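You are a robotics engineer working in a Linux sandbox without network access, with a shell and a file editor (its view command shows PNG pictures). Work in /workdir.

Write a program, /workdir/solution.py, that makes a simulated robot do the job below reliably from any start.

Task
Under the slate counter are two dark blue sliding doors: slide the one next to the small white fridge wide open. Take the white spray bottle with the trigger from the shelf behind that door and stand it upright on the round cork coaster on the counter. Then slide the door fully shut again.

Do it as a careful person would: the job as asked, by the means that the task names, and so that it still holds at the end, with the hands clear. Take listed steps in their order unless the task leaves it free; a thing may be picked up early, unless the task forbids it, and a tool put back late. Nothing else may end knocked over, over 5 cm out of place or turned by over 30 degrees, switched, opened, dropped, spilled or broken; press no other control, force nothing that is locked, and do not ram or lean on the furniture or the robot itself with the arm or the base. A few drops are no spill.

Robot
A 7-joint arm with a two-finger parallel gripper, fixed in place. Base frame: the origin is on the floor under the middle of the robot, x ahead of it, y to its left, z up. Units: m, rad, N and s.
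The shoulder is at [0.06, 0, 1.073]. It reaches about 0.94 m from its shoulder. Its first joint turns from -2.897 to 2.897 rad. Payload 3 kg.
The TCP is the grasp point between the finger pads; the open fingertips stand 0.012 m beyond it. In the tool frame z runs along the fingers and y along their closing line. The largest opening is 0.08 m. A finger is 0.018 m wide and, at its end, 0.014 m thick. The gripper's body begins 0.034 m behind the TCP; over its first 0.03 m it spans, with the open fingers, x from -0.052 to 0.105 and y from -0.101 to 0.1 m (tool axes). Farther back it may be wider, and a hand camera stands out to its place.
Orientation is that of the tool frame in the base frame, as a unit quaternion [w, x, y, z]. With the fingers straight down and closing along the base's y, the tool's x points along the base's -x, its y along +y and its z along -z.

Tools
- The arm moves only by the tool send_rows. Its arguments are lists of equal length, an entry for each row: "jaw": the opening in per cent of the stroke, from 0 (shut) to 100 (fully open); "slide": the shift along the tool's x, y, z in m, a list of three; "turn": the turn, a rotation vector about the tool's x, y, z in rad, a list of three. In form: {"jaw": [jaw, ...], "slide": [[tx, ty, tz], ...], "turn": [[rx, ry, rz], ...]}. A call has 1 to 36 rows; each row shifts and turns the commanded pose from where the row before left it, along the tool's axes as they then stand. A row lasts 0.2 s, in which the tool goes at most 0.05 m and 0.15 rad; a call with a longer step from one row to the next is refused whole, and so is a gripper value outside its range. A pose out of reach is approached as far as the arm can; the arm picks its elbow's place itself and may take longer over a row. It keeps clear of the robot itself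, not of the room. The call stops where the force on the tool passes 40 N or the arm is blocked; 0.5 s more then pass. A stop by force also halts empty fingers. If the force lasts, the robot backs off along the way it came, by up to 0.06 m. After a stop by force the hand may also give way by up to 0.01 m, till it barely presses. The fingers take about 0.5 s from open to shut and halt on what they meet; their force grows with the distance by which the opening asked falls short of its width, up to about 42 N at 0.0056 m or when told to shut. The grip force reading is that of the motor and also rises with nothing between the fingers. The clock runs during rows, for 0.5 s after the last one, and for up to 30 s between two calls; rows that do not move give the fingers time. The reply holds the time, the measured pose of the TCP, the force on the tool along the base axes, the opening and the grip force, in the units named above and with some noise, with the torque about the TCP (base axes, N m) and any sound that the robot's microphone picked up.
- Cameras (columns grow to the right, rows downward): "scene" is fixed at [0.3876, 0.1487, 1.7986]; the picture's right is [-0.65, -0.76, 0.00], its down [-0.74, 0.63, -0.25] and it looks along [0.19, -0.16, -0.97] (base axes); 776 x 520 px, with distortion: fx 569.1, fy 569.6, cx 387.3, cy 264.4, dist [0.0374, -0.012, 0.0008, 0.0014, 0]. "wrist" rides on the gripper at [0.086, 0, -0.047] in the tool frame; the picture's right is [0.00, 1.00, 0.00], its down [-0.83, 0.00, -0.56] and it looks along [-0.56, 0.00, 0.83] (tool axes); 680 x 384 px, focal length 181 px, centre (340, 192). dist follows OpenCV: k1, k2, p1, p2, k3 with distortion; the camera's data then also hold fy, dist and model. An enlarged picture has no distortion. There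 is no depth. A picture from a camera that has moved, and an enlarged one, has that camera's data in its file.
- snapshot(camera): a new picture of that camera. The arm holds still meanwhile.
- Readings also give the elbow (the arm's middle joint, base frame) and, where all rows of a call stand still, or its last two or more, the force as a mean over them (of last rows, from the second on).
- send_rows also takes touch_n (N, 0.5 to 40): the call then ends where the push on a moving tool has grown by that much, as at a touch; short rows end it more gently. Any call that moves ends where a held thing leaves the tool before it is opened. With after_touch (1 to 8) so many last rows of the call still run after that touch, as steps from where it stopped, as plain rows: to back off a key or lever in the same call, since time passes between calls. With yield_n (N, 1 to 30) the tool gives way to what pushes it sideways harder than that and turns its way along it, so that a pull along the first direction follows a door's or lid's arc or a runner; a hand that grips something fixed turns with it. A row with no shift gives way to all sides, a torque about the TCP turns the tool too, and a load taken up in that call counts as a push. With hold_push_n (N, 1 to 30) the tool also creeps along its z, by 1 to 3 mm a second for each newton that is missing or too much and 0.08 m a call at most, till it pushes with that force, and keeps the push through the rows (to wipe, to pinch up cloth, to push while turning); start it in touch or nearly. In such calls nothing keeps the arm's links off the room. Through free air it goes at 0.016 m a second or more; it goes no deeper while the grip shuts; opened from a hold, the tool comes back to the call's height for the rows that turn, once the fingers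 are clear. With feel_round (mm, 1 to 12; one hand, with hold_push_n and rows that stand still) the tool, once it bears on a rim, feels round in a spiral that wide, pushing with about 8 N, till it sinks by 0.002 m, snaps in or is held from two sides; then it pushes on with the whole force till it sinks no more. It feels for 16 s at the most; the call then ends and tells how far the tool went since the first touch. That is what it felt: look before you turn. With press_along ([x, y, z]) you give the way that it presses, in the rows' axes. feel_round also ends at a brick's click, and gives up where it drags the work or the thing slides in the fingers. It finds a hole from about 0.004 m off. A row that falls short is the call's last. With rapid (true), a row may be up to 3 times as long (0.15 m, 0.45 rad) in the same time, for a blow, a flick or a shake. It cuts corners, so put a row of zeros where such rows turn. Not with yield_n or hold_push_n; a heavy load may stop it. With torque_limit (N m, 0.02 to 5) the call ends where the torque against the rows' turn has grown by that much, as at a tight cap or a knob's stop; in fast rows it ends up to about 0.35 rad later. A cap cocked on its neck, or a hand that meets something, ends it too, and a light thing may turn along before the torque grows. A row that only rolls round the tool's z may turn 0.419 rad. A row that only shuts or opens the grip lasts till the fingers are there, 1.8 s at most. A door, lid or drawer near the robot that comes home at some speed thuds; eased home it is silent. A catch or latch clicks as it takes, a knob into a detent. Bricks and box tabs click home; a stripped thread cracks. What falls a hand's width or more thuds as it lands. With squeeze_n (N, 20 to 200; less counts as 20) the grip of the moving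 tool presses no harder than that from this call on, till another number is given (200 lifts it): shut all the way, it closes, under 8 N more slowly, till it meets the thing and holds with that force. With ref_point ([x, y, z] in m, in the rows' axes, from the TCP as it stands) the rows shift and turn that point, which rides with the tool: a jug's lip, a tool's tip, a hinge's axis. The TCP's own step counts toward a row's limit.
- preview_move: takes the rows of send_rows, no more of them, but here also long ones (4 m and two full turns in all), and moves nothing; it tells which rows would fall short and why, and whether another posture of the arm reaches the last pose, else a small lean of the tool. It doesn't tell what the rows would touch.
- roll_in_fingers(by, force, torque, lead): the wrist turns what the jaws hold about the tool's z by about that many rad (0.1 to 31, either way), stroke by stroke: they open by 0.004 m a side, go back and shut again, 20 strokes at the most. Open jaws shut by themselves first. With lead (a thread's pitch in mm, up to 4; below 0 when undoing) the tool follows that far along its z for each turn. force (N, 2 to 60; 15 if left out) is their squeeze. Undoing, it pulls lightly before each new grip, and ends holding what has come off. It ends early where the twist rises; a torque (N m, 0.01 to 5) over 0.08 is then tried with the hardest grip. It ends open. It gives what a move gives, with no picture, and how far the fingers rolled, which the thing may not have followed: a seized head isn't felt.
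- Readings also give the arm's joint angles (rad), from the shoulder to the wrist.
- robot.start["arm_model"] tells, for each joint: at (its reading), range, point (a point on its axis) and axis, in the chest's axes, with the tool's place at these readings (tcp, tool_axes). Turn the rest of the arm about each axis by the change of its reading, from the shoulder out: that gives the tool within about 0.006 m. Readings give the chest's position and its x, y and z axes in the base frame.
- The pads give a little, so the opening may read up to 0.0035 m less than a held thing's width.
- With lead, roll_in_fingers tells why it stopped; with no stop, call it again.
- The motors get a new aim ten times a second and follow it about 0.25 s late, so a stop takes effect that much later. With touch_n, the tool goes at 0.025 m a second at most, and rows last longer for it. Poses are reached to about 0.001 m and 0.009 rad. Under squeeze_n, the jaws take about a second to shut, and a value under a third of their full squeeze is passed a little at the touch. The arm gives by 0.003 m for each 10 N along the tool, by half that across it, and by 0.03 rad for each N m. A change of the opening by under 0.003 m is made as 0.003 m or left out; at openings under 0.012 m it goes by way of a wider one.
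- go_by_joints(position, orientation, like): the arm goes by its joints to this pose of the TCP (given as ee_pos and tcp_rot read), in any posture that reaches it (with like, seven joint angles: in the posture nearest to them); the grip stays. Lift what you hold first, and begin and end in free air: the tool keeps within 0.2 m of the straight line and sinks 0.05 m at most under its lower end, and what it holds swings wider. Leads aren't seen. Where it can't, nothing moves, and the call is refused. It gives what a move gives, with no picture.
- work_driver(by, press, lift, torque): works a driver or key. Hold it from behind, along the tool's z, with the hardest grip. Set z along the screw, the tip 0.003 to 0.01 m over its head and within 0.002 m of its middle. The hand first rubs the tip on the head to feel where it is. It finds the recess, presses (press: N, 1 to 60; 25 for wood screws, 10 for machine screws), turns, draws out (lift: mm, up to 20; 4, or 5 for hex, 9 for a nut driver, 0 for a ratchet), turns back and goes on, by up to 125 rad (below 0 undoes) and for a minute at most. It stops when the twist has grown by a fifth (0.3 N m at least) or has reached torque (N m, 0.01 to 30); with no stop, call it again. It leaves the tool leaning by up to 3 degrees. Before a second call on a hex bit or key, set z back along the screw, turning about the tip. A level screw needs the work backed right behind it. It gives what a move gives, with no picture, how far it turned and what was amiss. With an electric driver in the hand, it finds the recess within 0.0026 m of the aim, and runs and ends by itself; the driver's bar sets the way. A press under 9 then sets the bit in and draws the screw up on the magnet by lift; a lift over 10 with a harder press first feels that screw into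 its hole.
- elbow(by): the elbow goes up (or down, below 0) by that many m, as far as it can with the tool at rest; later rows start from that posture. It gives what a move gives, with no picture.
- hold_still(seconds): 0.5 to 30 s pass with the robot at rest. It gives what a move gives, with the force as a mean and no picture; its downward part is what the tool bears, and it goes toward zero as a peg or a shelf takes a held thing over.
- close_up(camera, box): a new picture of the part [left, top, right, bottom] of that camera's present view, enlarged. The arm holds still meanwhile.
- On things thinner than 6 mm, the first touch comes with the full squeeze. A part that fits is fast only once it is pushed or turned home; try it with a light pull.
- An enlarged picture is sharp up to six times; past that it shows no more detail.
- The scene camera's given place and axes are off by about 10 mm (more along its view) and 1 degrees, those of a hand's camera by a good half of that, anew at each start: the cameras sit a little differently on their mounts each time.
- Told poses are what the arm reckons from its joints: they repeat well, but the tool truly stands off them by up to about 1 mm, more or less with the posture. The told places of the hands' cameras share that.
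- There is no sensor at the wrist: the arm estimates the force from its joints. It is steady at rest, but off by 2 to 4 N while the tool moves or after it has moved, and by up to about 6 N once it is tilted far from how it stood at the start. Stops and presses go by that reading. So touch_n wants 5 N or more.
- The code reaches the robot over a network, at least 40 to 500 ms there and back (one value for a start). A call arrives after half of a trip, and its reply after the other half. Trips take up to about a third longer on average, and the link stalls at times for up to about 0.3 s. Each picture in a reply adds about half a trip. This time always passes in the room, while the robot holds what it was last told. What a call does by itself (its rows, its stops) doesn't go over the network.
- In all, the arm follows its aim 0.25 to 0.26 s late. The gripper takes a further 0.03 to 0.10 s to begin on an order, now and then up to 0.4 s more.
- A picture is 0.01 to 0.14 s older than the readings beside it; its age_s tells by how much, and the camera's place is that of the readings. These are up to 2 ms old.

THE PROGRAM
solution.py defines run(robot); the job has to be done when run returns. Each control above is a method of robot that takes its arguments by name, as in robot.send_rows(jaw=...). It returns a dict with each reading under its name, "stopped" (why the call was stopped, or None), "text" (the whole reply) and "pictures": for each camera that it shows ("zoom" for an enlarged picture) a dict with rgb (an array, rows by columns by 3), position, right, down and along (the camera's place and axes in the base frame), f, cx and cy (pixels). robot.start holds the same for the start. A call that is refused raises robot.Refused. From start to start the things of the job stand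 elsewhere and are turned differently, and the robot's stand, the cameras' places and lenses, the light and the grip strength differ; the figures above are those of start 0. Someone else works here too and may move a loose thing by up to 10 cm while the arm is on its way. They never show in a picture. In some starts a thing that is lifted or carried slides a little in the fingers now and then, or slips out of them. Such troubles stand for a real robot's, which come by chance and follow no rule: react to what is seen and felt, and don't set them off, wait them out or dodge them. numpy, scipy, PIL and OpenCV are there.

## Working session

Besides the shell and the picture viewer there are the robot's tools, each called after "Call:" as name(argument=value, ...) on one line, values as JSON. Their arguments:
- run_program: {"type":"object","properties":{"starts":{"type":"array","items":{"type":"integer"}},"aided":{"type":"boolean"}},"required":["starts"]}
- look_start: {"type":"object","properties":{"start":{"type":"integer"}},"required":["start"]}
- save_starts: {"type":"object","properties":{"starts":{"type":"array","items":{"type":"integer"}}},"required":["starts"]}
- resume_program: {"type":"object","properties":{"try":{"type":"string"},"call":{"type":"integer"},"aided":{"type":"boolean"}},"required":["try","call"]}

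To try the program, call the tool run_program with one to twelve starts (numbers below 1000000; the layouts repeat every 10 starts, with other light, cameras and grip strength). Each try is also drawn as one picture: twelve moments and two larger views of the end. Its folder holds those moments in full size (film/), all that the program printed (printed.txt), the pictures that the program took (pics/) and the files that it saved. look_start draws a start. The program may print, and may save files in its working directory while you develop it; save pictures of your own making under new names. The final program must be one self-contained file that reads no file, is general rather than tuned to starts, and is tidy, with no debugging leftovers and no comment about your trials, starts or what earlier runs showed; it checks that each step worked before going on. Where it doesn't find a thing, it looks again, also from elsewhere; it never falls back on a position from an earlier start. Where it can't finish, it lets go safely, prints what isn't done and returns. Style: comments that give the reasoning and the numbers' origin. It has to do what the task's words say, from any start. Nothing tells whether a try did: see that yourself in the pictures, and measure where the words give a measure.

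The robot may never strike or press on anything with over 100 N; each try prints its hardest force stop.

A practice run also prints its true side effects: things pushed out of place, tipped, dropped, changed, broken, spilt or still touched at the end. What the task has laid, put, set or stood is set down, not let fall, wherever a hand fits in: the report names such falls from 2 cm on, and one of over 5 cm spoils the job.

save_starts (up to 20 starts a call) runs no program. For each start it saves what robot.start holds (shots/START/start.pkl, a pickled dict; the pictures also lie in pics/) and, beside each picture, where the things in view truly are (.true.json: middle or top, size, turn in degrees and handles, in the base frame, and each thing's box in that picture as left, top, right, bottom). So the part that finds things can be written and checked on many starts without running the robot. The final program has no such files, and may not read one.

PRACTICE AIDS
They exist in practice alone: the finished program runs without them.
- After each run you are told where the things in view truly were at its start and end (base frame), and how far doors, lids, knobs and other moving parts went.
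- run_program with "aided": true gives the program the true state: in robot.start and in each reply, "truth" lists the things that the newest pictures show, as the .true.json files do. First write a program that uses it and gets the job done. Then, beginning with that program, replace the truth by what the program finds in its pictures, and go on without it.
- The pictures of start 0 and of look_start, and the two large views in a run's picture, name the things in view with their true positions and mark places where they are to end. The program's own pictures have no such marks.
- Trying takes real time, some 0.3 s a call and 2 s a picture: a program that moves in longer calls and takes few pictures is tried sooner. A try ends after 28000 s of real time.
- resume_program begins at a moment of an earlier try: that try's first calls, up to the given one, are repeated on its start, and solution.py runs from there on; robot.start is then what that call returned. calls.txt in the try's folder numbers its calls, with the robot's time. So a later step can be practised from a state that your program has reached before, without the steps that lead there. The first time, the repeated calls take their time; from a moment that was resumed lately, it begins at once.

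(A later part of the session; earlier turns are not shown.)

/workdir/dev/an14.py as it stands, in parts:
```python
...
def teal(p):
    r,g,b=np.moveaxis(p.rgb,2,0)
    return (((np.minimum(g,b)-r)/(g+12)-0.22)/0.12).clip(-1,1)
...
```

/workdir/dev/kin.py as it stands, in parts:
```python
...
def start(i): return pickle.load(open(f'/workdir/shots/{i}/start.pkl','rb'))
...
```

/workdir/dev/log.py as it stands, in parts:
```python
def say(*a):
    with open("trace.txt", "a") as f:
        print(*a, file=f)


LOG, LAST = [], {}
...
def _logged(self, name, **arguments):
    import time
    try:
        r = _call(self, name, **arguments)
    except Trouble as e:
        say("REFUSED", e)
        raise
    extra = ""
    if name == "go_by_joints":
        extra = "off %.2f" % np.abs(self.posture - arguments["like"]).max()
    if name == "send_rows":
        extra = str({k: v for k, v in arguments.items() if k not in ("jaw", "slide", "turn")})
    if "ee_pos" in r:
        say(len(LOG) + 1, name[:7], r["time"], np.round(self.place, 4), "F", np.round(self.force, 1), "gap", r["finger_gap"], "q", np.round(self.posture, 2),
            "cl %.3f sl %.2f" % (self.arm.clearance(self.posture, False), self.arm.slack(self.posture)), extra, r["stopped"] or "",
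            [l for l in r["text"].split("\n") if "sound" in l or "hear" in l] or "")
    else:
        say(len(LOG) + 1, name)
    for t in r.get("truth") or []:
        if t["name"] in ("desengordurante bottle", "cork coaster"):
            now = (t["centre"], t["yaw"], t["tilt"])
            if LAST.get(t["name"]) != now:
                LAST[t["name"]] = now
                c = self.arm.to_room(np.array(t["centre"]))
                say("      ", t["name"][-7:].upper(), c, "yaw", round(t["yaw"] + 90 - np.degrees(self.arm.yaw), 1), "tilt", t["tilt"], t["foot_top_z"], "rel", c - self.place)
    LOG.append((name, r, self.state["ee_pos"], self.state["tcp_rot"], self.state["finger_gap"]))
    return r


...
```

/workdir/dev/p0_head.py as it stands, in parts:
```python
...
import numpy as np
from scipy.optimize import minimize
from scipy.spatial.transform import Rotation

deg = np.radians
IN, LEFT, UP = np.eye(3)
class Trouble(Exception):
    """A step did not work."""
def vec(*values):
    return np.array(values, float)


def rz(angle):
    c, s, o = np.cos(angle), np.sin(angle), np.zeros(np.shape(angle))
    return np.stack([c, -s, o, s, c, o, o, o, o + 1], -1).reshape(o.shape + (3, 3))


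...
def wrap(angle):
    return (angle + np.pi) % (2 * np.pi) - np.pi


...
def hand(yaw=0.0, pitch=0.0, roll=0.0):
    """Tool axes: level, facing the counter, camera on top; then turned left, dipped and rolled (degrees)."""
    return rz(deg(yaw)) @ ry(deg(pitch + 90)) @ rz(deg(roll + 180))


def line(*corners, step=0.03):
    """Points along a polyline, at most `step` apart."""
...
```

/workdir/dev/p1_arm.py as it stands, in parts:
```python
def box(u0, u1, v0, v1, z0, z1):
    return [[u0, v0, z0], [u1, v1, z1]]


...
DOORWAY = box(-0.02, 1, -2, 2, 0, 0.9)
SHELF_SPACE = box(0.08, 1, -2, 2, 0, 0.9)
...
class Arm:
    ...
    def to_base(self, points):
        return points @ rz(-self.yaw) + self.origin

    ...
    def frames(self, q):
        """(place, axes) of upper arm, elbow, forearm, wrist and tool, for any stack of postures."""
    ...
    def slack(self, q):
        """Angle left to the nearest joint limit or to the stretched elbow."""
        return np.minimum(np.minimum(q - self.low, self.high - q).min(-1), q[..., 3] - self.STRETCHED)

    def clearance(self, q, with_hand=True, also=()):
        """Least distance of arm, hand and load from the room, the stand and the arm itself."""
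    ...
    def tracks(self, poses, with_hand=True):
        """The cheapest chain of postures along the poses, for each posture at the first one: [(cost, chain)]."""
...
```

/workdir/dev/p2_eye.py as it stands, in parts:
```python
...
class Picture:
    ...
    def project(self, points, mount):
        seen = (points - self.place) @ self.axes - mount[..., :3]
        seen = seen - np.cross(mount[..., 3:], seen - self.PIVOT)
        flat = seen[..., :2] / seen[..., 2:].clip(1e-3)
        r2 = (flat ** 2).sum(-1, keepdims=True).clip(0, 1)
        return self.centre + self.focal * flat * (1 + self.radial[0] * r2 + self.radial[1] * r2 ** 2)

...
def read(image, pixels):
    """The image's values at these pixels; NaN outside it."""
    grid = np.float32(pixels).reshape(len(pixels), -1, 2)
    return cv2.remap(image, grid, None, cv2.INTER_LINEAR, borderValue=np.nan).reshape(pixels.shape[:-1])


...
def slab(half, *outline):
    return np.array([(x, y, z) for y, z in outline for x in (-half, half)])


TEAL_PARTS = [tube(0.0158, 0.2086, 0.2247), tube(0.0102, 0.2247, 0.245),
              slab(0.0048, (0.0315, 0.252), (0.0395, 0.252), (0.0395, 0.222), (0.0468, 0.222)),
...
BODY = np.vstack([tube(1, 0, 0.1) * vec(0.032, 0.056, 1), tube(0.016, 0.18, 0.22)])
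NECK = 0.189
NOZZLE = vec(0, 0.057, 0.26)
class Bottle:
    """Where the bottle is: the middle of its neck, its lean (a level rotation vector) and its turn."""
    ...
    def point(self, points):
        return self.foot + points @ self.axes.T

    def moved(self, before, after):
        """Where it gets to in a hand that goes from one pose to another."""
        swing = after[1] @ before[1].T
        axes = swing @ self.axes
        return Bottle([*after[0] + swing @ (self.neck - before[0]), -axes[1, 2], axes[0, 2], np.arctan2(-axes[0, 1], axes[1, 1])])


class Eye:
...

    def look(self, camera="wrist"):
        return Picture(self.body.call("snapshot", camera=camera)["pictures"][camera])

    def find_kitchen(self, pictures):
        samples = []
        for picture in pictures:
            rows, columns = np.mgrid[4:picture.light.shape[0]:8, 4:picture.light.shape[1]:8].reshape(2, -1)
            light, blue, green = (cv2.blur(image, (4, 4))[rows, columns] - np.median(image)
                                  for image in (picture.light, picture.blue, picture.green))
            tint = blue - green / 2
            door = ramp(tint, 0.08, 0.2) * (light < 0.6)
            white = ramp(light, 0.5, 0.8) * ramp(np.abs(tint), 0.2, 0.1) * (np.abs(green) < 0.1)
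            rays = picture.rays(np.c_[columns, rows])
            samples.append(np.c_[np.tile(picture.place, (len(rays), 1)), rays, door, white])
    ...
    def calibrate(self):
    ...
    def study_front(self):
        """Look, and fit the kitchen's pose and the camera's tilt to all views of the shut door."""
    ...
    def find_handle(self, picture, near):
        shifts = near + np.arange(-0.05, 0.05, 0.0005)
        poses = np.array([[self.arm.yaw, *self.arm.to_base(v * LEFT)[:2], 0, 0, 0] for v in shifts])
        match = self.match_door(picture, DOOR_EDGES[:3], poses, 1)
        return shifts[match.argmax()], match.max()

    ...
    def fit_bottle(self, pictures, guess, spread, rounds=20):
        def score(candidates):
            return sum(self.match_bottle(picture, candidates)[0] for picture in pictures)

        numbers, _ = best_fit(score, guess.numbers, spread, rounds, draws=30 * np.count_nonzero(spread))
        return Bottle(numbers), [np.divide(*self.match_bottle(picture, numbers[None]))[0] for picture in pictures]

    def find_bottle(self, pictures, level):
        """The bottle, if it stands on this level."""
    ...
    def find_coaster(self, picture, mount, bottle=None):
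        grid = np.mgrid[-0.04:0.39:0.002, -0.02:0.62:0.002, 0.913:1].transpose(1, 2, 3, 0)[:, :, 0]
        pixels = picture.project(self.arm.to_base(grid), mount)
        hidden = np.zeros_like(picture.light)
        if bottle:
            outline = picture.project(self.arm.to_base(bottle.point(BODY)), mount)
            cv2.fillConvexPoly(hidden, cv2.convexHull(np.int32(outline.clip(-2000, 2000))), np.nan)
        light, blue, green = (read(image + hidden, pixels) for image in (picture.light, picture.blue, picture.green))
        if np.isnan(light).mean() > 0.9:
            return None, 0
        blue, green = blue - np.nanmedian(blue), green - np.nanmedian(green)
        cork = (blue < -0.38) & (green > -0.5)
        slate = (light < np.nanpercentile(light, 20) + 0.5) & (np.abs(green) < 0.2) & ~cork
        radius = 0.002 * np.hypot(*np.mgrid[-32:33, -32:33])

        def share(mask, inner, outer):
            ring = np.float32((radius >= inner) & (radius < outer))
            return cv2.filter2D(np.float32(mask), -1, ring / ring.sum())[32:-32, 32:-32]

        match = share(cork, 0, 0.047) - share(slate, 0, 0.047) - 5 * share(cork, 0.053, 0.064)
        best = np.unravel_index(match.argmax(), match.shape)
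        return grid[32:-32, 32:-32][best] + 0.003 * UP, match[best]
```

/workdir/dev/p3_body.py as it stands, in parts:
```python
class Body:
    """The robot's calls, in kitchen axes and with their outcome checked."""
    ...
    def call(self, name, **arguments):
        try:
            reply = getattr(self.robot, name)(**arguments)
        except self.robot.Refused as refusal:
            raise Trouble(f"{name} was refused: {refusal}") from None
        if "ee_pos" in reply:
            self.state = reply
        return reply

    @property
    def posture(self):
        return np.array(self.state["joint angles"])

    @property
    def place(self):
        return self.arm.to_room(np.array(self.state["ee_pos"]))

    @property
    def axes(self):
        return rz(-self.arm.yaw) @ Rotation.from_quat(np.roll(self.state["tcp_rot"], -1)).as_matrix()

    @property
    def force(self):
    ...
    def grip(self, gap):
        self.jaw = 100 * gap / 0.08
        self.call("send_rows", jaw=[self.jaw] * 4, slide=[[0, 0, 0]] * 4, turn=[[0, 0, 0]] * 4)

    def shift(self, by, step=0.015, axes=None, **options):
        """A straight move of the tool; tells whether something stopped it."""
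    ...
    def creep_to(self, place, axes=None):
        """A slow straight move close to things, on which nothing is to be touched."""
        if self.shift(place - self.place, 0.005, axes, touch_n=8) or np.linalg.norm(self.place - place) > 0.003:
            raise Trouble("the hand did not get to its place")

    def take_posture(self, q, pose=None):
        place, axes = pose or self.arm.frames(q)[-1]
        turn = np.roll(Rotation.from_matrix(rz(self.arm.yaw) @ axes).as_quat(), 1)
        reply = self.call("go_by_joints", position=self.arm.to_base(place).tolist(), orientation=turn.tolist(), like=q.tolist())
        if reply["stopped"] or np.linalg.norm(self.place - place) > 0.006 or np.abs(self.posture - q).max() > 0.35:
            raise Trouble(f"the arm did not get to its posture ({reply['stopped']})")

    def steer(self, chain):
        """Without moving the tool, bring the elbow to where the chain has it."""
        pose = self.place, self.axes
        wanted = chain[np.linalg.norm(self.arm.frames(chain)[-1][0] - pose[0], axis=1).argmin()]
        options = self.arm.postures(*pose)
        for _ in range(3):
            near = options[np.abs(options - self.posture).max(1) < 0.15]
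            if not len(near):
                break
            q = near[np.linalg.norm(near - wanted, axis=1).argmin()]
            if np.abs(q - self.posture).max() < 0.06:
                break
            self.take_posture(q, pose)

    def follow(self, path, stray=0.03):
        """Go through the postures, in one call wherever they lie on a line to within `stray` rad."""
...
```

View /workdir/dev/m.png

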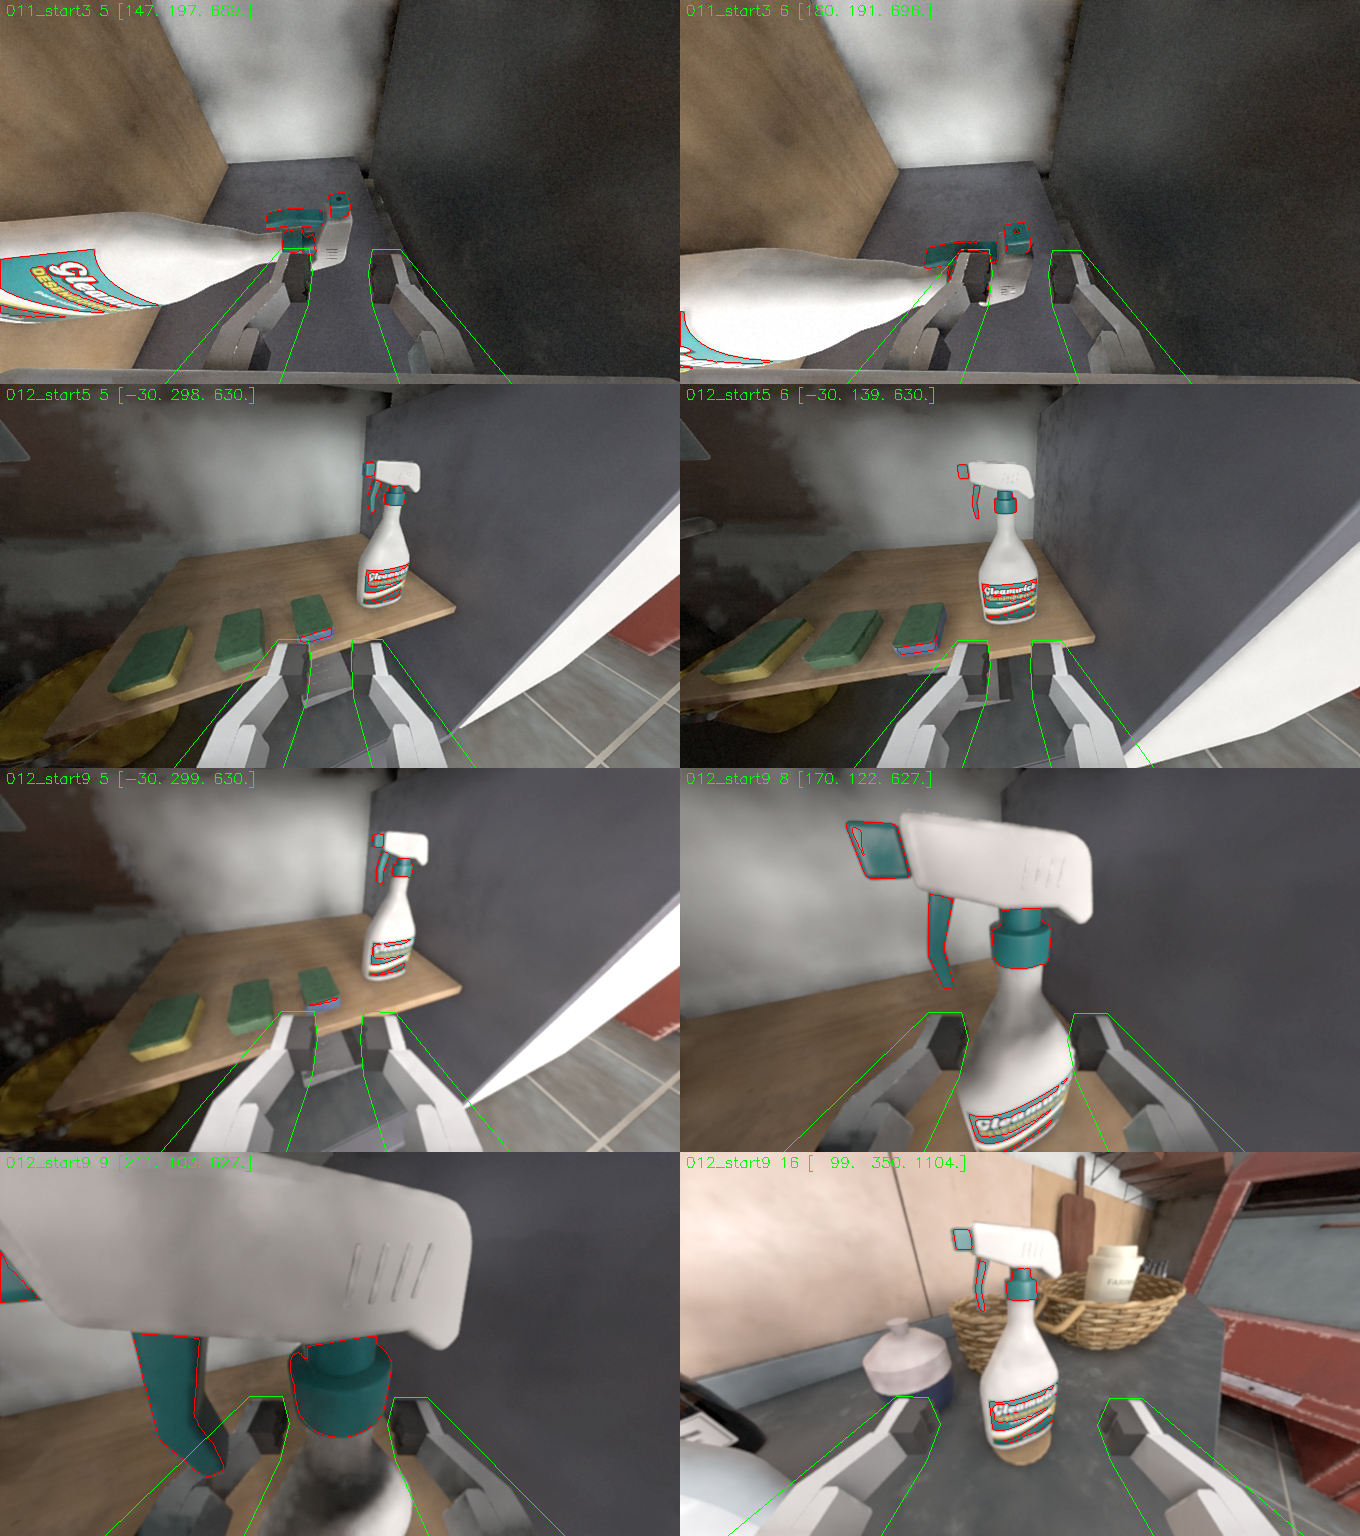

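```bash
cd /workdir; python - <<'EOF'
s=open('dev/p2_eye.py').read()
s=s.replace('''    def look(self, camera="wrist"):
        return Picture(self.body.call("snapshot", camera=camera)["pictures"][camera])
''','''    def look(self, camera="wrist"):
        body = self.body
        picture = Picture(body.call("snapshot", camera=camera)["pictures"][camera])
        for side in (1, -1):
            finger = body.place + (FINGER + body.gap / 2 * LEFT) * vec(1, side, 1) @ body.axes.T
            picture.teal[self.covered(picture, finger) & (picture.teal < 0)] = 0
        return picture

    def covered(self, picture, points):
        """The pixels within the outline of these points."""
        outline = picture.project(self.arm.to_base(points), self.mount).clip(-2000, 2000)
        return cv2.fillConvexPoly(np.zeros(picture.light.shape, np.uint8), cv2.convexHull(np.int32(outline)), 1) > 0
''')
s=s.replace('''        hidden = np.zeros_like(picture.light)
        if bottle:
            outline = picture.project(self.arm.to_base(bottle.point(BODY)), mount)
            cv2.fillConvexPoly(hidden, cv2.convexHull(np.int32(outline.clip(-2000, 2000))), np.nan)
''','''        hidden = np.float32(np.where(self.covered(picture, bottle.point(BODY)), np.nan, 0)) if bottle else 0
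''')
s=s.replace('''TEAL_PARTS = [''','''FINGER = slab(0.0105, (0, 0.012), (0.0145, 0.012), (0, -0.005), (0.012, -0.04), (0.036, -0.04))
TEAL_PARTS = [''')
s=s.replace('''    def moved(self, before, after):''','''    def carry(self, pose, goal):
        """The pose in which a hand that holds it in `pose` has it at `goal`."""
        swing = goal.axes @ self.axes.T
        return goal.neck + swing @ (pose[0] - self.neck), swing @ pose[1]

    def moved(self, before, after):''')
open('dev/p2_eye.py','w').write(s)
s=open('dev/p3_body.py').read()
s=s.replace('''    @property
    def force(self):''','''    @property
    def pose(self):
        return self.place, self.axes

    @property
    def force(self):''')
s=s.replace("pose = self.place, self.axes\n","pose = self.pose\n")
open('dev/p3_body.py','w').write(s)
s=open('dev/p0_head.py').read().replace("from scipy.optimize import minimize\n","")
open('dev/p0_head.py','w').write(s)
EOF
cp dev/p4_job.py dev/old_p4.py
cat > dev/p4_job.py <<'EOF'


TRAVEL = 0.54
SHELF, COASTER_TOP = 0.44, 0.916
ON_HANDLE = -0.008
BOTTLE_BALLS = [(0, y, z, 0.035) for y in (-0.025, 0.025) for z in (0.035, 0.09)] + [
    (0, 0, 0.14, 0.035), (0, 0.035, 0.245, 0.028), (0, -0.02, 0.255, 0.025)]


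def ahead(yaw):
    return rz(deg(yaw)) @ IN


def level(direction):
    flat = direction * vec(1, 1, 0)
    return flat / np.linalg.norm(flat)


class Job:
    def __init__(self, robot):
        self.body = Body(robot)
        self.arm, self.eye = self.body.arm, Eye(self.body)
        self.door, self.door_moved = 0.0, False
        self.held = self.held_at = self.taken_from = None

    def plans(self, poses, *notes, extra=0.0, with_hand=True):
        return [(cost + extra, chain, *notes) for cost, chain in self.arm.tracks(poses, with_hand)]

    def roomy(self, plans, slack, with_hand=True):
        return [plan for plan in sorted(plans, key=lambda plan: plan[0])[:300]
                if self.arm.slack(plan[1]).min() > slack and self.arm.clearance(plan[1], with_hand).min() > 0.012]

    def go_near(self, poses):
        """Go to one of these poses, if any can be reached; the earlier ones are preferred."""
        plans = [plan for i, pose in enumerate(poses) for plan in self.plans([pose], extra=0.15 * i)]
        if plans:
            self.travel(plans)
        return bool(plans)

    def travel(self, plans):
        return self.body.travel(plans, self.held and self.held.axes[:, 2] @ self.held_at[1])

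    # ---- the door

    def find_door(self):
        body, eye = self.body, self.eye
        pictures = [Picture(data) for data in body.robot.start["pictures"].values()]
        for turn, v in ((0.5, 0.2), (-1.0, 0.12), (0.5, 0.28), (0.3, 0.2)):
            if eye.find_kitchen(pictures) > 0.15 and self.go_near(
                    [(vec(u, v - shift, z), hand()) for u in (-0.14, -0.11) for z in (0.66, 0.7) for shift in (0, 0.08)]):
                eye.door_views = []
                if eye.calibrate() > 0.3 and eye.study_front() > 3:
                    return
            else:
                body.shift(np.zeros(3), axes=rz(turn) @ body.axes)
            pictures += [eye.look(), eye.look("scene")]
        raise Trouble("the door was not found")

    def see_handle(self):
        if not self.door_moved and self.eye.study_front() < 2:
            raise Trouble("the door's edges are not where they should be")
        v, quality = self.eye.find_handle(self.eye.look() if self.door_moved else self.eye.door_views[-1], self.door)
        if quality < 0.6:
            raise Trouble("the handle is not to be seen")
        self.door = v

    def plan_stroke(self, goal):
        for share in (1, 0.55, 0.3):
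            end, plans = self.door + share * (goal - self.door), []
            for z in (0.615, 0.56):
                for pitch in (-5, 0, 5, 10):
                    path = line(vec(-0.06, self.door, z), vec(ON_HANDLE, self.door, z), vec(ON_HANDLE, end, z), vec(-0.045, end, z))
                    plans += self.plans([(p, hand(0, pitch)) for p in path], end, z, pitch, with_hand=False)
            plans = self.roomy(plans, 0.02, with_hand=False)
            if plans:
                return plans
        return []

    def stroke(self, goal):
        body = self.body
        body.grip(0.024)
        _, chain, end, z, pitch = self.travel(self.plan_stroke(goal))
        self.see_handle()
        body.creep_to(vec(-0.04, self.door, z), hand(0, pitch))
        self.see_handle()
        try:
            body.creep_to(vec(ON_HANDLE, self.door, z))
            body.grip(0)
            if not 0.008 < body.gap < 0.016:
                raise Trouble("the handle is not between the fingers")
            self.door_moved = True
            way, last = np.sign(end - TRAVEL / 2 if abs(end - self.door) < 0.02 else end - self.door), abs(end - goal) < 1e-6
            stop = end - way * 0.015 * last
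            while way * (stop - body.place[1]) > 0.008:
                body.steer(chain)
                piece = way * min(0.07, abs(stop - body.place[1]))
                blocked = body.shift(vec(0.0002 * body.force[0] * (abs(body.force[0]) > 6), piece, 0))
                self.door = body.place[1]
                if blocked or body.gap < 0.008:
                    raise Trouble("the door does not follow the hand")
            for _ in range(4 * last):
                before = body.place[1]
                touched = body.shift(way * 0.03 * LEFT, 0.004, touch_n=10)
                self.door = body.place[1]
                if touched and abs(self.door - before) < 0.002:
                    return True
            return False
        finally:
            body.take_posture(body.posture, body.pose)
            body.grip(0.022)
            body.shift((-0.048 - body.place[0]) * IN, 0.01)

    def slide_door(self, goal):
        self.arm.keep_out[0], reason = DOORWAY, "it did not reach its stop"
        for _ in range(6):
            try:
                if self.stroke(goal):
                    self.see_handle()
                    if abs(self.door - goal) < 0.004 + 0.02 * goal:
                        return
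            except Trouble as trouble:
                reason = trouble
                print("Trying again:", trouble)
        raise Trouble(reason)

    # ---- the bottle

    def survey(self, height, stations):
        """Look from one station after another till two views running agree on the bottle."""
        views = []
        for poses in stations:
            if self.go_near(poses):
                views = [*views[-1:], self.eye.look()]
                if len(views) == 2:
                    bottle, qualities = self.eye.find_bottle(views, height)
                    say("   survey", qualities, bottle and bottle.numbers)
                    if min(qualities) > 0.25:
                        return bottle, views
        raise Trouble("the bottle is not seen standing")

    def survey_shelf(self):
        self.arm.keep_out[0] = SHELF_SPACE
        return self.survey(SHELF, [[(vec(u, v, z), hand(yaw + more)) for u in (-0.03, -0.06) for z in (0.63, 0.66) for more in (0, 10, -10)]
                                   for v, yaw in ((0.30, -20), (0.14, 0), (0.26, -10), (0.36, -10), (0.2, 0))])

    def survey_counter(self, spot):
        return self.survey(COASTER_TOP, [[(spot + NECK * UP - back * ahead(yaw + more), hand(yaw + more, 10))
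                                          for back in (0.17, 0.2) for more in (0, 10, -10)] for yaw in (0, -35, 10, -20, 30)])

    def approach(self, bottle, views, chain):
        """Follow the chain towards the bottle and see at every other posture that it still stands there."""
        for done in range(0, len(chain) + 1, 2):
            self.body.follow(chain[max(done - 1, 1):done + 1], 0.01)
            seen, qualities = self.eye.fit_bottle([*views, self.eye.look()], bottle, [0.004, 0.003, 0.002, 0, 0, 0.1])
            say("   approach", qualities, seen.numbers)
            if qualities[-1] < 0.3 or np.linalg.norm(seen.neck - bottle.neck) > 0.012:
                raise Trouble("the bottle is no longer where it was")
        return seen

    def back_off(self, chain):
        """Go back along the chain to its start."""
        here = np.linalg.norm(self.arm.frames(chain)[-1][0] - self.body.place, axis=1).argmin()
        self.body.follow(chain[:max(here, 1)][::-1], 0.01)

    def plan_neck(self, bottle):
        plans = []
        for yaw in range(-45, 46, 5):
            askew = abs(np.degrees(wrap(2 * (bottle.turn - deg(yaw))) / 2))
            if askew > 42:
                continue
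            grasp = bottle.neck - 0.003 * ahead(yaw)
            back = ahead(yaw) * max(grasp[0] - 0.02, 0.1) / ahead(yaw)[0]
            way_in = line(grasp - back, grasp - 0.045 * ahead(yaw))
            way_out = line(grasp + 0.012 * UP, grasp + 0.03 * UP - 0.04 * ahead(yaw), grasp + 0.03 * UP - back)
            for pitch in (-5, 0, 5, 10):
                poses = [(p, hand(yaw, pitch)) for p in [*way_in, grasp - 0.02 * ahead(yaw), grasp, *way_out]]
                plans += self.plans(poses, len(way_in), yaw, pitch, extra=(askew / 40) ** 2 + (pitch / 15) ** 2)
        return self.roomy(plans, 0.03)

    def draw_nearer(self, bottle, views):
        body, plans = self.body, []
        nozzle, spot = bottle.point(NOZZLE), vec(0.135, max(bottle.foot[1], 0.145), SHELF) + bottle.axes @ NOZZLE
        aside = 0.045 * bottle.axes[:, 1]
        for yaw in range(-30, 31, 5):
            for pitch in (-7, -10, -13):
                for short in (0.003, 0.007):
                    axes, flat = hand(yaw, pitch, -90), hand(yaw, -3, -90)
                    grasp = nozzle - short * axes[:, 2]
                    way_in = line(grasp - axes[:, 2] * (grasp[0] - 0.03) / axes[0, 2], grasp - 0.06 * axes[:, 2])
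                    poses = [(p, axes) for p in [*way_in, grasp - 0.03 * axes[:, 2], grasp,
                                                 *line(grasp + 0.005 * UP, spot + 0.005 * UP, step=0.02)]]
                    poses += [(spot + 0.005 * UP, hand(yaw, (pitch - 3) / 2, -90)), (spot + 0.005 * UP, flat)]
                    way_out = [(p, flat) for p in line(spot + aside, spot + aside - 0.1 * flat[:, 2])]
                    plans += self.plans(poses + way_out, len(way_in), len(poses), axes, short, extra=200 * short)
        body.grip(0.032)
        _, chain, near, down, axes, short = self.travel(plans)
        try:
            grasp = self.approach(bottle, views, chain[:near]).point(NOZZLE) - short * axes[:, 2]
            body.follow(chain[near:near + 1], 0.01)
            body.creep_to(grasp - 0.025 * axes[:, 2], axes)
            body.creep_to(grasp)
            body.grip(0)
            if not 0.01 < body.gap < 0.02:
                raise Trouble("the nozzle is not between the fingers")
        except Trouble:
            body.grip(0.032)
            self.back_off(chain[:near + 1])
            raise
        try:
            body.follow(chain[near + 2:down], 0.01)
            body.shift(-0.015 * UP, 0.002, touch_n=5)
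        finally:
            body.grip(0.032)
            body.shift((spot[2] - body.place[2]) * UP, 0.003)
            body.shift(aside, 0.003)
            body.grip(0.032)
            body.follow(chain[down + 1:], 0.01)

    def see_held(self):
        """Find how the bottle sits in the hand."""
        guess = self.held.moved(self.held_at, self.body.pose)
        picture = self.eye.look()
        for slide in (0.004, 0.015):
            bottle, (quality,) = self.eye.fit_bottle([picture], guess, [0.002, 0.002, slide, 0.06, 0.06, 0.06])
            say("   held", quality, bottle.numbers, bottle.neck - self.body.place)
            if quality > 0.55:
                break
        if not 0.015 < self.body.gap < 0.036:
            self.held, self.arm.load = None, []
            raise Trouble("the bottle has left the fingers")
        self.held, self.held_at = bottle if quality > 0.3 else guess, self.body.pose
        self.arm.load = [(4, *(self.held.point(vec(*ball[:3])) - self.body.place) @ self.body.axes, ball[3]) for ball in BOTTLE_BALLS]
        return picture

    def grasp(self, bottle, views, plans):
        body = self.body
        body.grip(0.046)
        _, chain, near, yaw, pitch = self.travel(plans)
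        try:
            bottle = self.approach(bottle, views, chain[:near])
            grasp = bottle.neck - 0.003 * ahead(yaw)
            body.creep_to(grasp - 0.035 * ahead(yaw), hand(yaw, pitch))
            body.creep_to(grasp)
            body.grip(0)
            if not 0.026 < body.gap < 0.034:
                raise Trouble("the neck is not between the fingers")
            self.held, self.held_at, self.taken_from = bottle, body.pose, bottle.foot
            body.shift(0.012 * UP, 0.004)
            self.see_held()
            body.follow(chain[near + 3:], 0.01)
            self.see_held()
        except Trouble:
            if not self.held:
                body.grip(0.046)
                self.back_off(chain[:near + 1])
            raise

    def take(self, survey):
        for _ in range(6):
            bottle, views = survey()
            plans = self.plan_neck(bottle)
            del self.arm.keep_out[1:]
            try:
                if plans:
                    return self.grasp(bottle, views, plans)
                self.draw_nearer(bottle, views)
            except Trouble as trouble:
                if self.held:
                    raise
                print("Trying again:", trouble)
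        raise Trouble("the bottle could not be taken")

    def upright_pose(self, spot, turn):
        return self.held.carry(self.held_at, Bottle([*spot + NECK * UP, 0, 0, turn]))

    def find_coaster(self):
        rough, quality = self.eye.find_coaster(self.eye.look("scene"), np.zeros(6))
        say("   coaster scene", quality, rough)
        for guess in [rough] * 2 * int(quality > 0.5) + [vec(0.15, v, COASTER_TOP) for v in (0.3, 0.15, 0.45)]:
            self.go_near([self.upright_pose(guess + 0.07 * UP + rz(deg(yaw)) @ vec(-back, side, 0), self.turn_for(yaw))
                          for back, side in ((0.18, 0.24), (0.12, 0.22)) for yaw in (-15, -30, 0, -45)])
            coaster, quality = self.eye.find_coaster(self.see_held(), self.eye.mount)
            say("   coaster wrist", quality, coaster)
            if quality > 0.5:
                return coaster
        raise Trouble("the coaster was not found")

    def turn_for(self, yaw):
        """The held bottle's turn when the hand has this yaw."""
        fingers = self.held_at[1][:, 2]
        return self.held.turn + deg(yaw) - np.arctan2(fingers[1], fingers[0])

    def bring_over(self, spot, height):
        plans, load = [], self.arm.load
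        self.arm.load = []
        for yaw in range(-45, 31, 15):
            place, axes = self.upright_pose(spot, self.turn_for(yaw))
            back = max(place[0] - 0.02, 0.12) / ahead(yaw)[0] * ahead(yaw)
            way_in = line(place + height * UP - back, place + height * UP) if spot[2] < COASTER_TOP - 0.1 else [place + height * UP]
            way_out = line(place, place - back)
            plans += self.plans([(p, axes) for p in [*way_in, place + height / 2 * UP, *way_out]], len(way_in), len(way_out),
                                extra=((yaw + 10) / 45) ** 2)
        self.arm.load = load
        _, chain, over, out = self.travel(plans)
        self.body.follow(chain[1:over], 0.01)
        return chain[-out:]

    def set_down(self, spot, way_out):
        body = self.body
        body.creep_to(*self.upright_pose(spot + 0.02 * UP, self.held.turn))
        self.see_held()
        body.creep_to(*self.upright_pose(spot + 0.012 * UP, self.held.turn))
        for _ in range(3):
            touched = body.shift((spot[2] - 0.012 - self.held.moved(self.held_at, body.pose).foot[2]) * UP, 0.002, touch_n=6)
            self.see_held()
            if touched and self.held.foot[2] < spot[2] + 0.008:
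                break
        else:
            raise Trouble("the bottle did not come to stand")
        self.held, self.arm.load = None, []
        body.grip(0.037)
        body.shift((spot[2] + NECK - 0.002 - body.place[2]) * UP, 0.003, touch_n=8)
        body.grip(0.065)
        body.shift(-0.06 * level(body.axes[:, 2]), 0.01)
        body.follow(way_out[3:], 0.01)

    def place(self):
        for _ in range(3):
            coaster = self.find_coaster()
            way_out = self.bring_over(coaster, 0.06)
            other, quality = self.eye.find_coaster(self.see_held(), self.eye.mount, self.held)
            say("   coaster hover", quality, other)
            if quality < 0.3 or np.linalg.norm(other - coaster) < 0.015:
                break
        self.set_down(coaster, way_out)
        self.arm.keep_out.append(box(coaster[0] - 0.065, coaster[0] + 0.065, coaster[1] - 0.065, coaster[1] + 0.065, 0.9, 1.2))
        return coaster

    def move_bottle(self):
        survey = self.survey_shelf
        for _ in range(3):
            self.take(survey)
            spot = self.place()
            bottle, views = self.survey_counter(spot)
            coaster, quality = max((self.eye.find_coaster(view, self.eye.mount, bottle) for view in views), key=lambda found: found[1])
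            say("   coaster under", quality, coaster, bottle.foot)
            if quality > 0.04 and np.linalg.norm((bottle.foot - coaster)[:2]) < 0.02:
                return
            print("Trying again: the bottle does not stand on the coaster's middle")
            survey = lambda: self.survey_counter(bottle.foot)
        raise Trouble("the bottle is not seen on the coaster")

    def let_go(self):
        if self.held:
            try:
                self.set_down(self.taken_from, self.bring_over(self.taken_from, 0.03))
            except Trouble as trouble:
                print("The bottle could not be put back, so the hand keeps hold of it:", trouble)


def run(robot):
    job = Job(robot)
    steps = [("find the door", job.find_door), ("slide the door open", lambda: job.slide_door(TRAVEL)),
             ("stand the bottle on the coaster", job.move_bottle), ("slide the door shut", lambda: job.slide_door(0.0))]
    for i, (_, step) in enumerate(steps):
        try:
            step()
        except Trouble as trouble:
            print(f"Not done: {', '.join(name for name, _ in steps[i:])} ({trouble}).")
            job.let_go()
            return
    print("Done: the bottle stands on the coaster and the door is shut.")
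EOF
cat > dev/wrap.py <<'EOF'


_run = run


def run(robot):
    import pickle
    try:
        _run(robot)
    finally:
        a = LAST["arm"]
        pickle.dump((a.origin, a.yaw, robot.start, LOG), open("log.pkl", "wb"))
EOF
sed -i 's/^    import time$/    LAST["arm"] = self.arm/' dev/log.py
cat > dev/build.sh <<'EOF'
cd /workdir; cat dev/p0_head.py dev/p1_arm.py dev/p2_eye.py <(printf '\n\n') dev/p3_body.py dev/p4_job.py dev/log.py dev/wrap.py > solution.py; python -c "import solution"
EOF
bash dev/build.sh; sed -n 1,12p dev/log.py
```

```text
def say(*a):
    with open("trace.txt", "a") as f:
        print(*a, file=f)


LOG, LAST = [], {}
_call = Body.call


def _logged(self, name, **arguments):
```

Call:
run_program(starts=[0,13,22,5], aided=true)

```text
start 0: the program ran to its end; ended at 159 s after 112 calls; force stops 0; side effects: none; picture: runs/013_start0/film.png
truly, at the start (base frame, m): shelf cupboard sliding door middle [0.658, 0.07, 0.441], slid to 0.0 (shut 0.0, open 0.54); cork coaster middle [0.733, 0.03, 0.913], turned 102.0 degrees
truly, at the end (base frame, m): shelf cupboard sliding door middle [0.658, 0.07, 0.441], slid to -0.0 (shut 0.0, open 0.54); desengordurante bottle middle [0.747, 0.03, 1.051], turned -126.0 degrees; cork coaster middle [0.733, 0.03, 0.913], turned 102.0 degrees; small fridge door middle [0.655, -0.556, 0.451], turned to 0.0 degrees (shut 0.0, open 112.0)
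truly, parts that move: shelf cupboard sliding door slides from 0 (shut) to 540 (open) mm: 0 at the start, 0 to 540 on the way, -0 at the end; small fridge door turns from 0 (shut) to 112 (open) degrees: 0 at the start, 0 to 0 on the way, 0 at the end; sink cupboard sliding door slides from 0 (shut) to 540 (open) mm: 0 at the start, 0 to 0 on the way, 0 at the end; desengordurante bottle trigger turns from 0 (shut) to 20 (open) degrees: -0 at the start, -0 to -0 on the way, -0 at the end
Done: the bottle stands on the coaster and the door is shut.

start 13: the program ran to its end; ended at 223 s after 157 calls; force stops 0; side effects: none; picture: runs/013_start13/film.png
truly, at the start (base frame, m): shelf cupboard sliding door middle [0.708, -0.08, 0.441], slid to 0.0 (shut 0.0, open 0.54); cork coaster middle [0.85, -0.11, 0.913], turned -2.0 degrees
truly, at the end (base frame, m): shelf cupboard sliding door middle [0.708, -0.08, 0.441], slid to -0.0 (shut 0.0, open 0.54); desengordurante bottle middle [0.863, -0.111, 1.051], turned -110.0 degrees; cork coaster middle [0.85, -0.11, 0.913], turned -1.0 degrees; small fridge door middle [0.705, -0.706, 0.451], turned to 0.0 degrees (shut 0.0, open 112.0)
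truly, parts that move: shelf cupboard sliding door slides from 0 (shut) to 540 (open) mm: 0 at the start, 0 to 540 on the way, -0 at the end; small fridge door turns from 0 (shut) to 112 (open) degrees: 0 at the start, 0 to 0 on the way, 0 at the end; sink cupboard sliding door slides from 0 (shut) to 540 (open) mm: 0 at the start, 0 to 0 on the way, 0 at the end; desengordurante bottle trigger turns from 0 (shut) to 20 (open) degrees: -0 at the start, -0 to -0 on the way, -0 at the end
Done: the bottle stands on the coaster and the door is shut.

start 22: the program ran to its end; ended at 155 s after 112 calls; force stops 0; side effects: none; picture: runs/013_start22/film.png
truly, at the start (base frame, m): shelf cupboard sliding door middle [0.657, -0.133, 0.441], slid to 0.0 (shut 0.0, open 0.54); cork coaster middle [0.767, -0.264, 0.913], turned -152.0 degrees
truly, at the end (base frame, m): shelf cupboard sliding door middle [0.657, -0.133, 0.441], slid to -0.0 (shut 0.0, open 0.54); desengordurante bottle middle [0.778, -0.273, 1.051], turned -140.0 degrees; cork coaster middle [0.766, -0.264, 0.913], turned -152.0 degrees; small fridge door middle [0.212, -0.573, 0.451], turned to 0.0 degrees (shut 0.0, open 112.0)
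truly, parts that move: shelf cupboard sliding door slides from 0 (shut) to 540 (open) mm: 0 at the start, 0 to 540 on the way, -0 at the end; small fridge door turns from 0 (shut) to 112 (open) degrees: 0 at the start, 0 to 0 on the way, 0 at the end; sink cupboard sliding door slides from 0 (shut) to 540 (open) mm: 0 at the start, 0 to 0 on the way, 0 at the end; desengordurante bottle trigger turns from 0 (shut) to 20 (open) degrees: -0 at the start, -0 to -0 on the way, -0 at the end
Done: the bottle stands on the coaster and the door is shut.

start 5: the program ran to its end; ended at 219 s after 144 calls; force stops 0; side effects: none; picture: runs/013_start5/film.png
truly, at the start (base frame, m): shelf cupboard sliding door middle [0.708, 0.02, 0.441], slid to 0.0 (shut 0.0, open 0.54); cork coaster middle [0.777, 0.018, 0.913], turned 123.0 degrees
truly, at the end (base frame, m): shelf cupboard sliding door middle [0.708, 0.02, 0.441], slid to -0.0 (shut 0.0, open 0.54); desengordurante bottle middle [0.789, 0.013, 1.051], turned -143.0 degrees; cork coaster middle [0.777, 0.018, 0.913], turned 123.0 degrees; small fridge door middle [0.705, -0.606, 0.451], turned to 0.0 degrees (shut 0.0, open 112.0)
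truly, parts that move: shelf cupboard sliding door slides from 0 (shut) to 540 (open) mm: 0 at the start, 0 to 540 on the way, -0 at the end; small fridge door turns from 0 (shut) to 112 (open) degrees: 0 at the start, 0 to 0 on the way, 0 at the end; sink cupboard sliding door slides from 0 (shut) to 540 (open) mm: 0 at the start, 0 to 0 on the way, 0 at the end; desengordurante bottle trigger turns from 0 (shut) to 20 (open) degrees: -0 at the start, -0 to -0 on the way, -0 at the end
Done: the bottle stands on the coaster and the door is shut.
```

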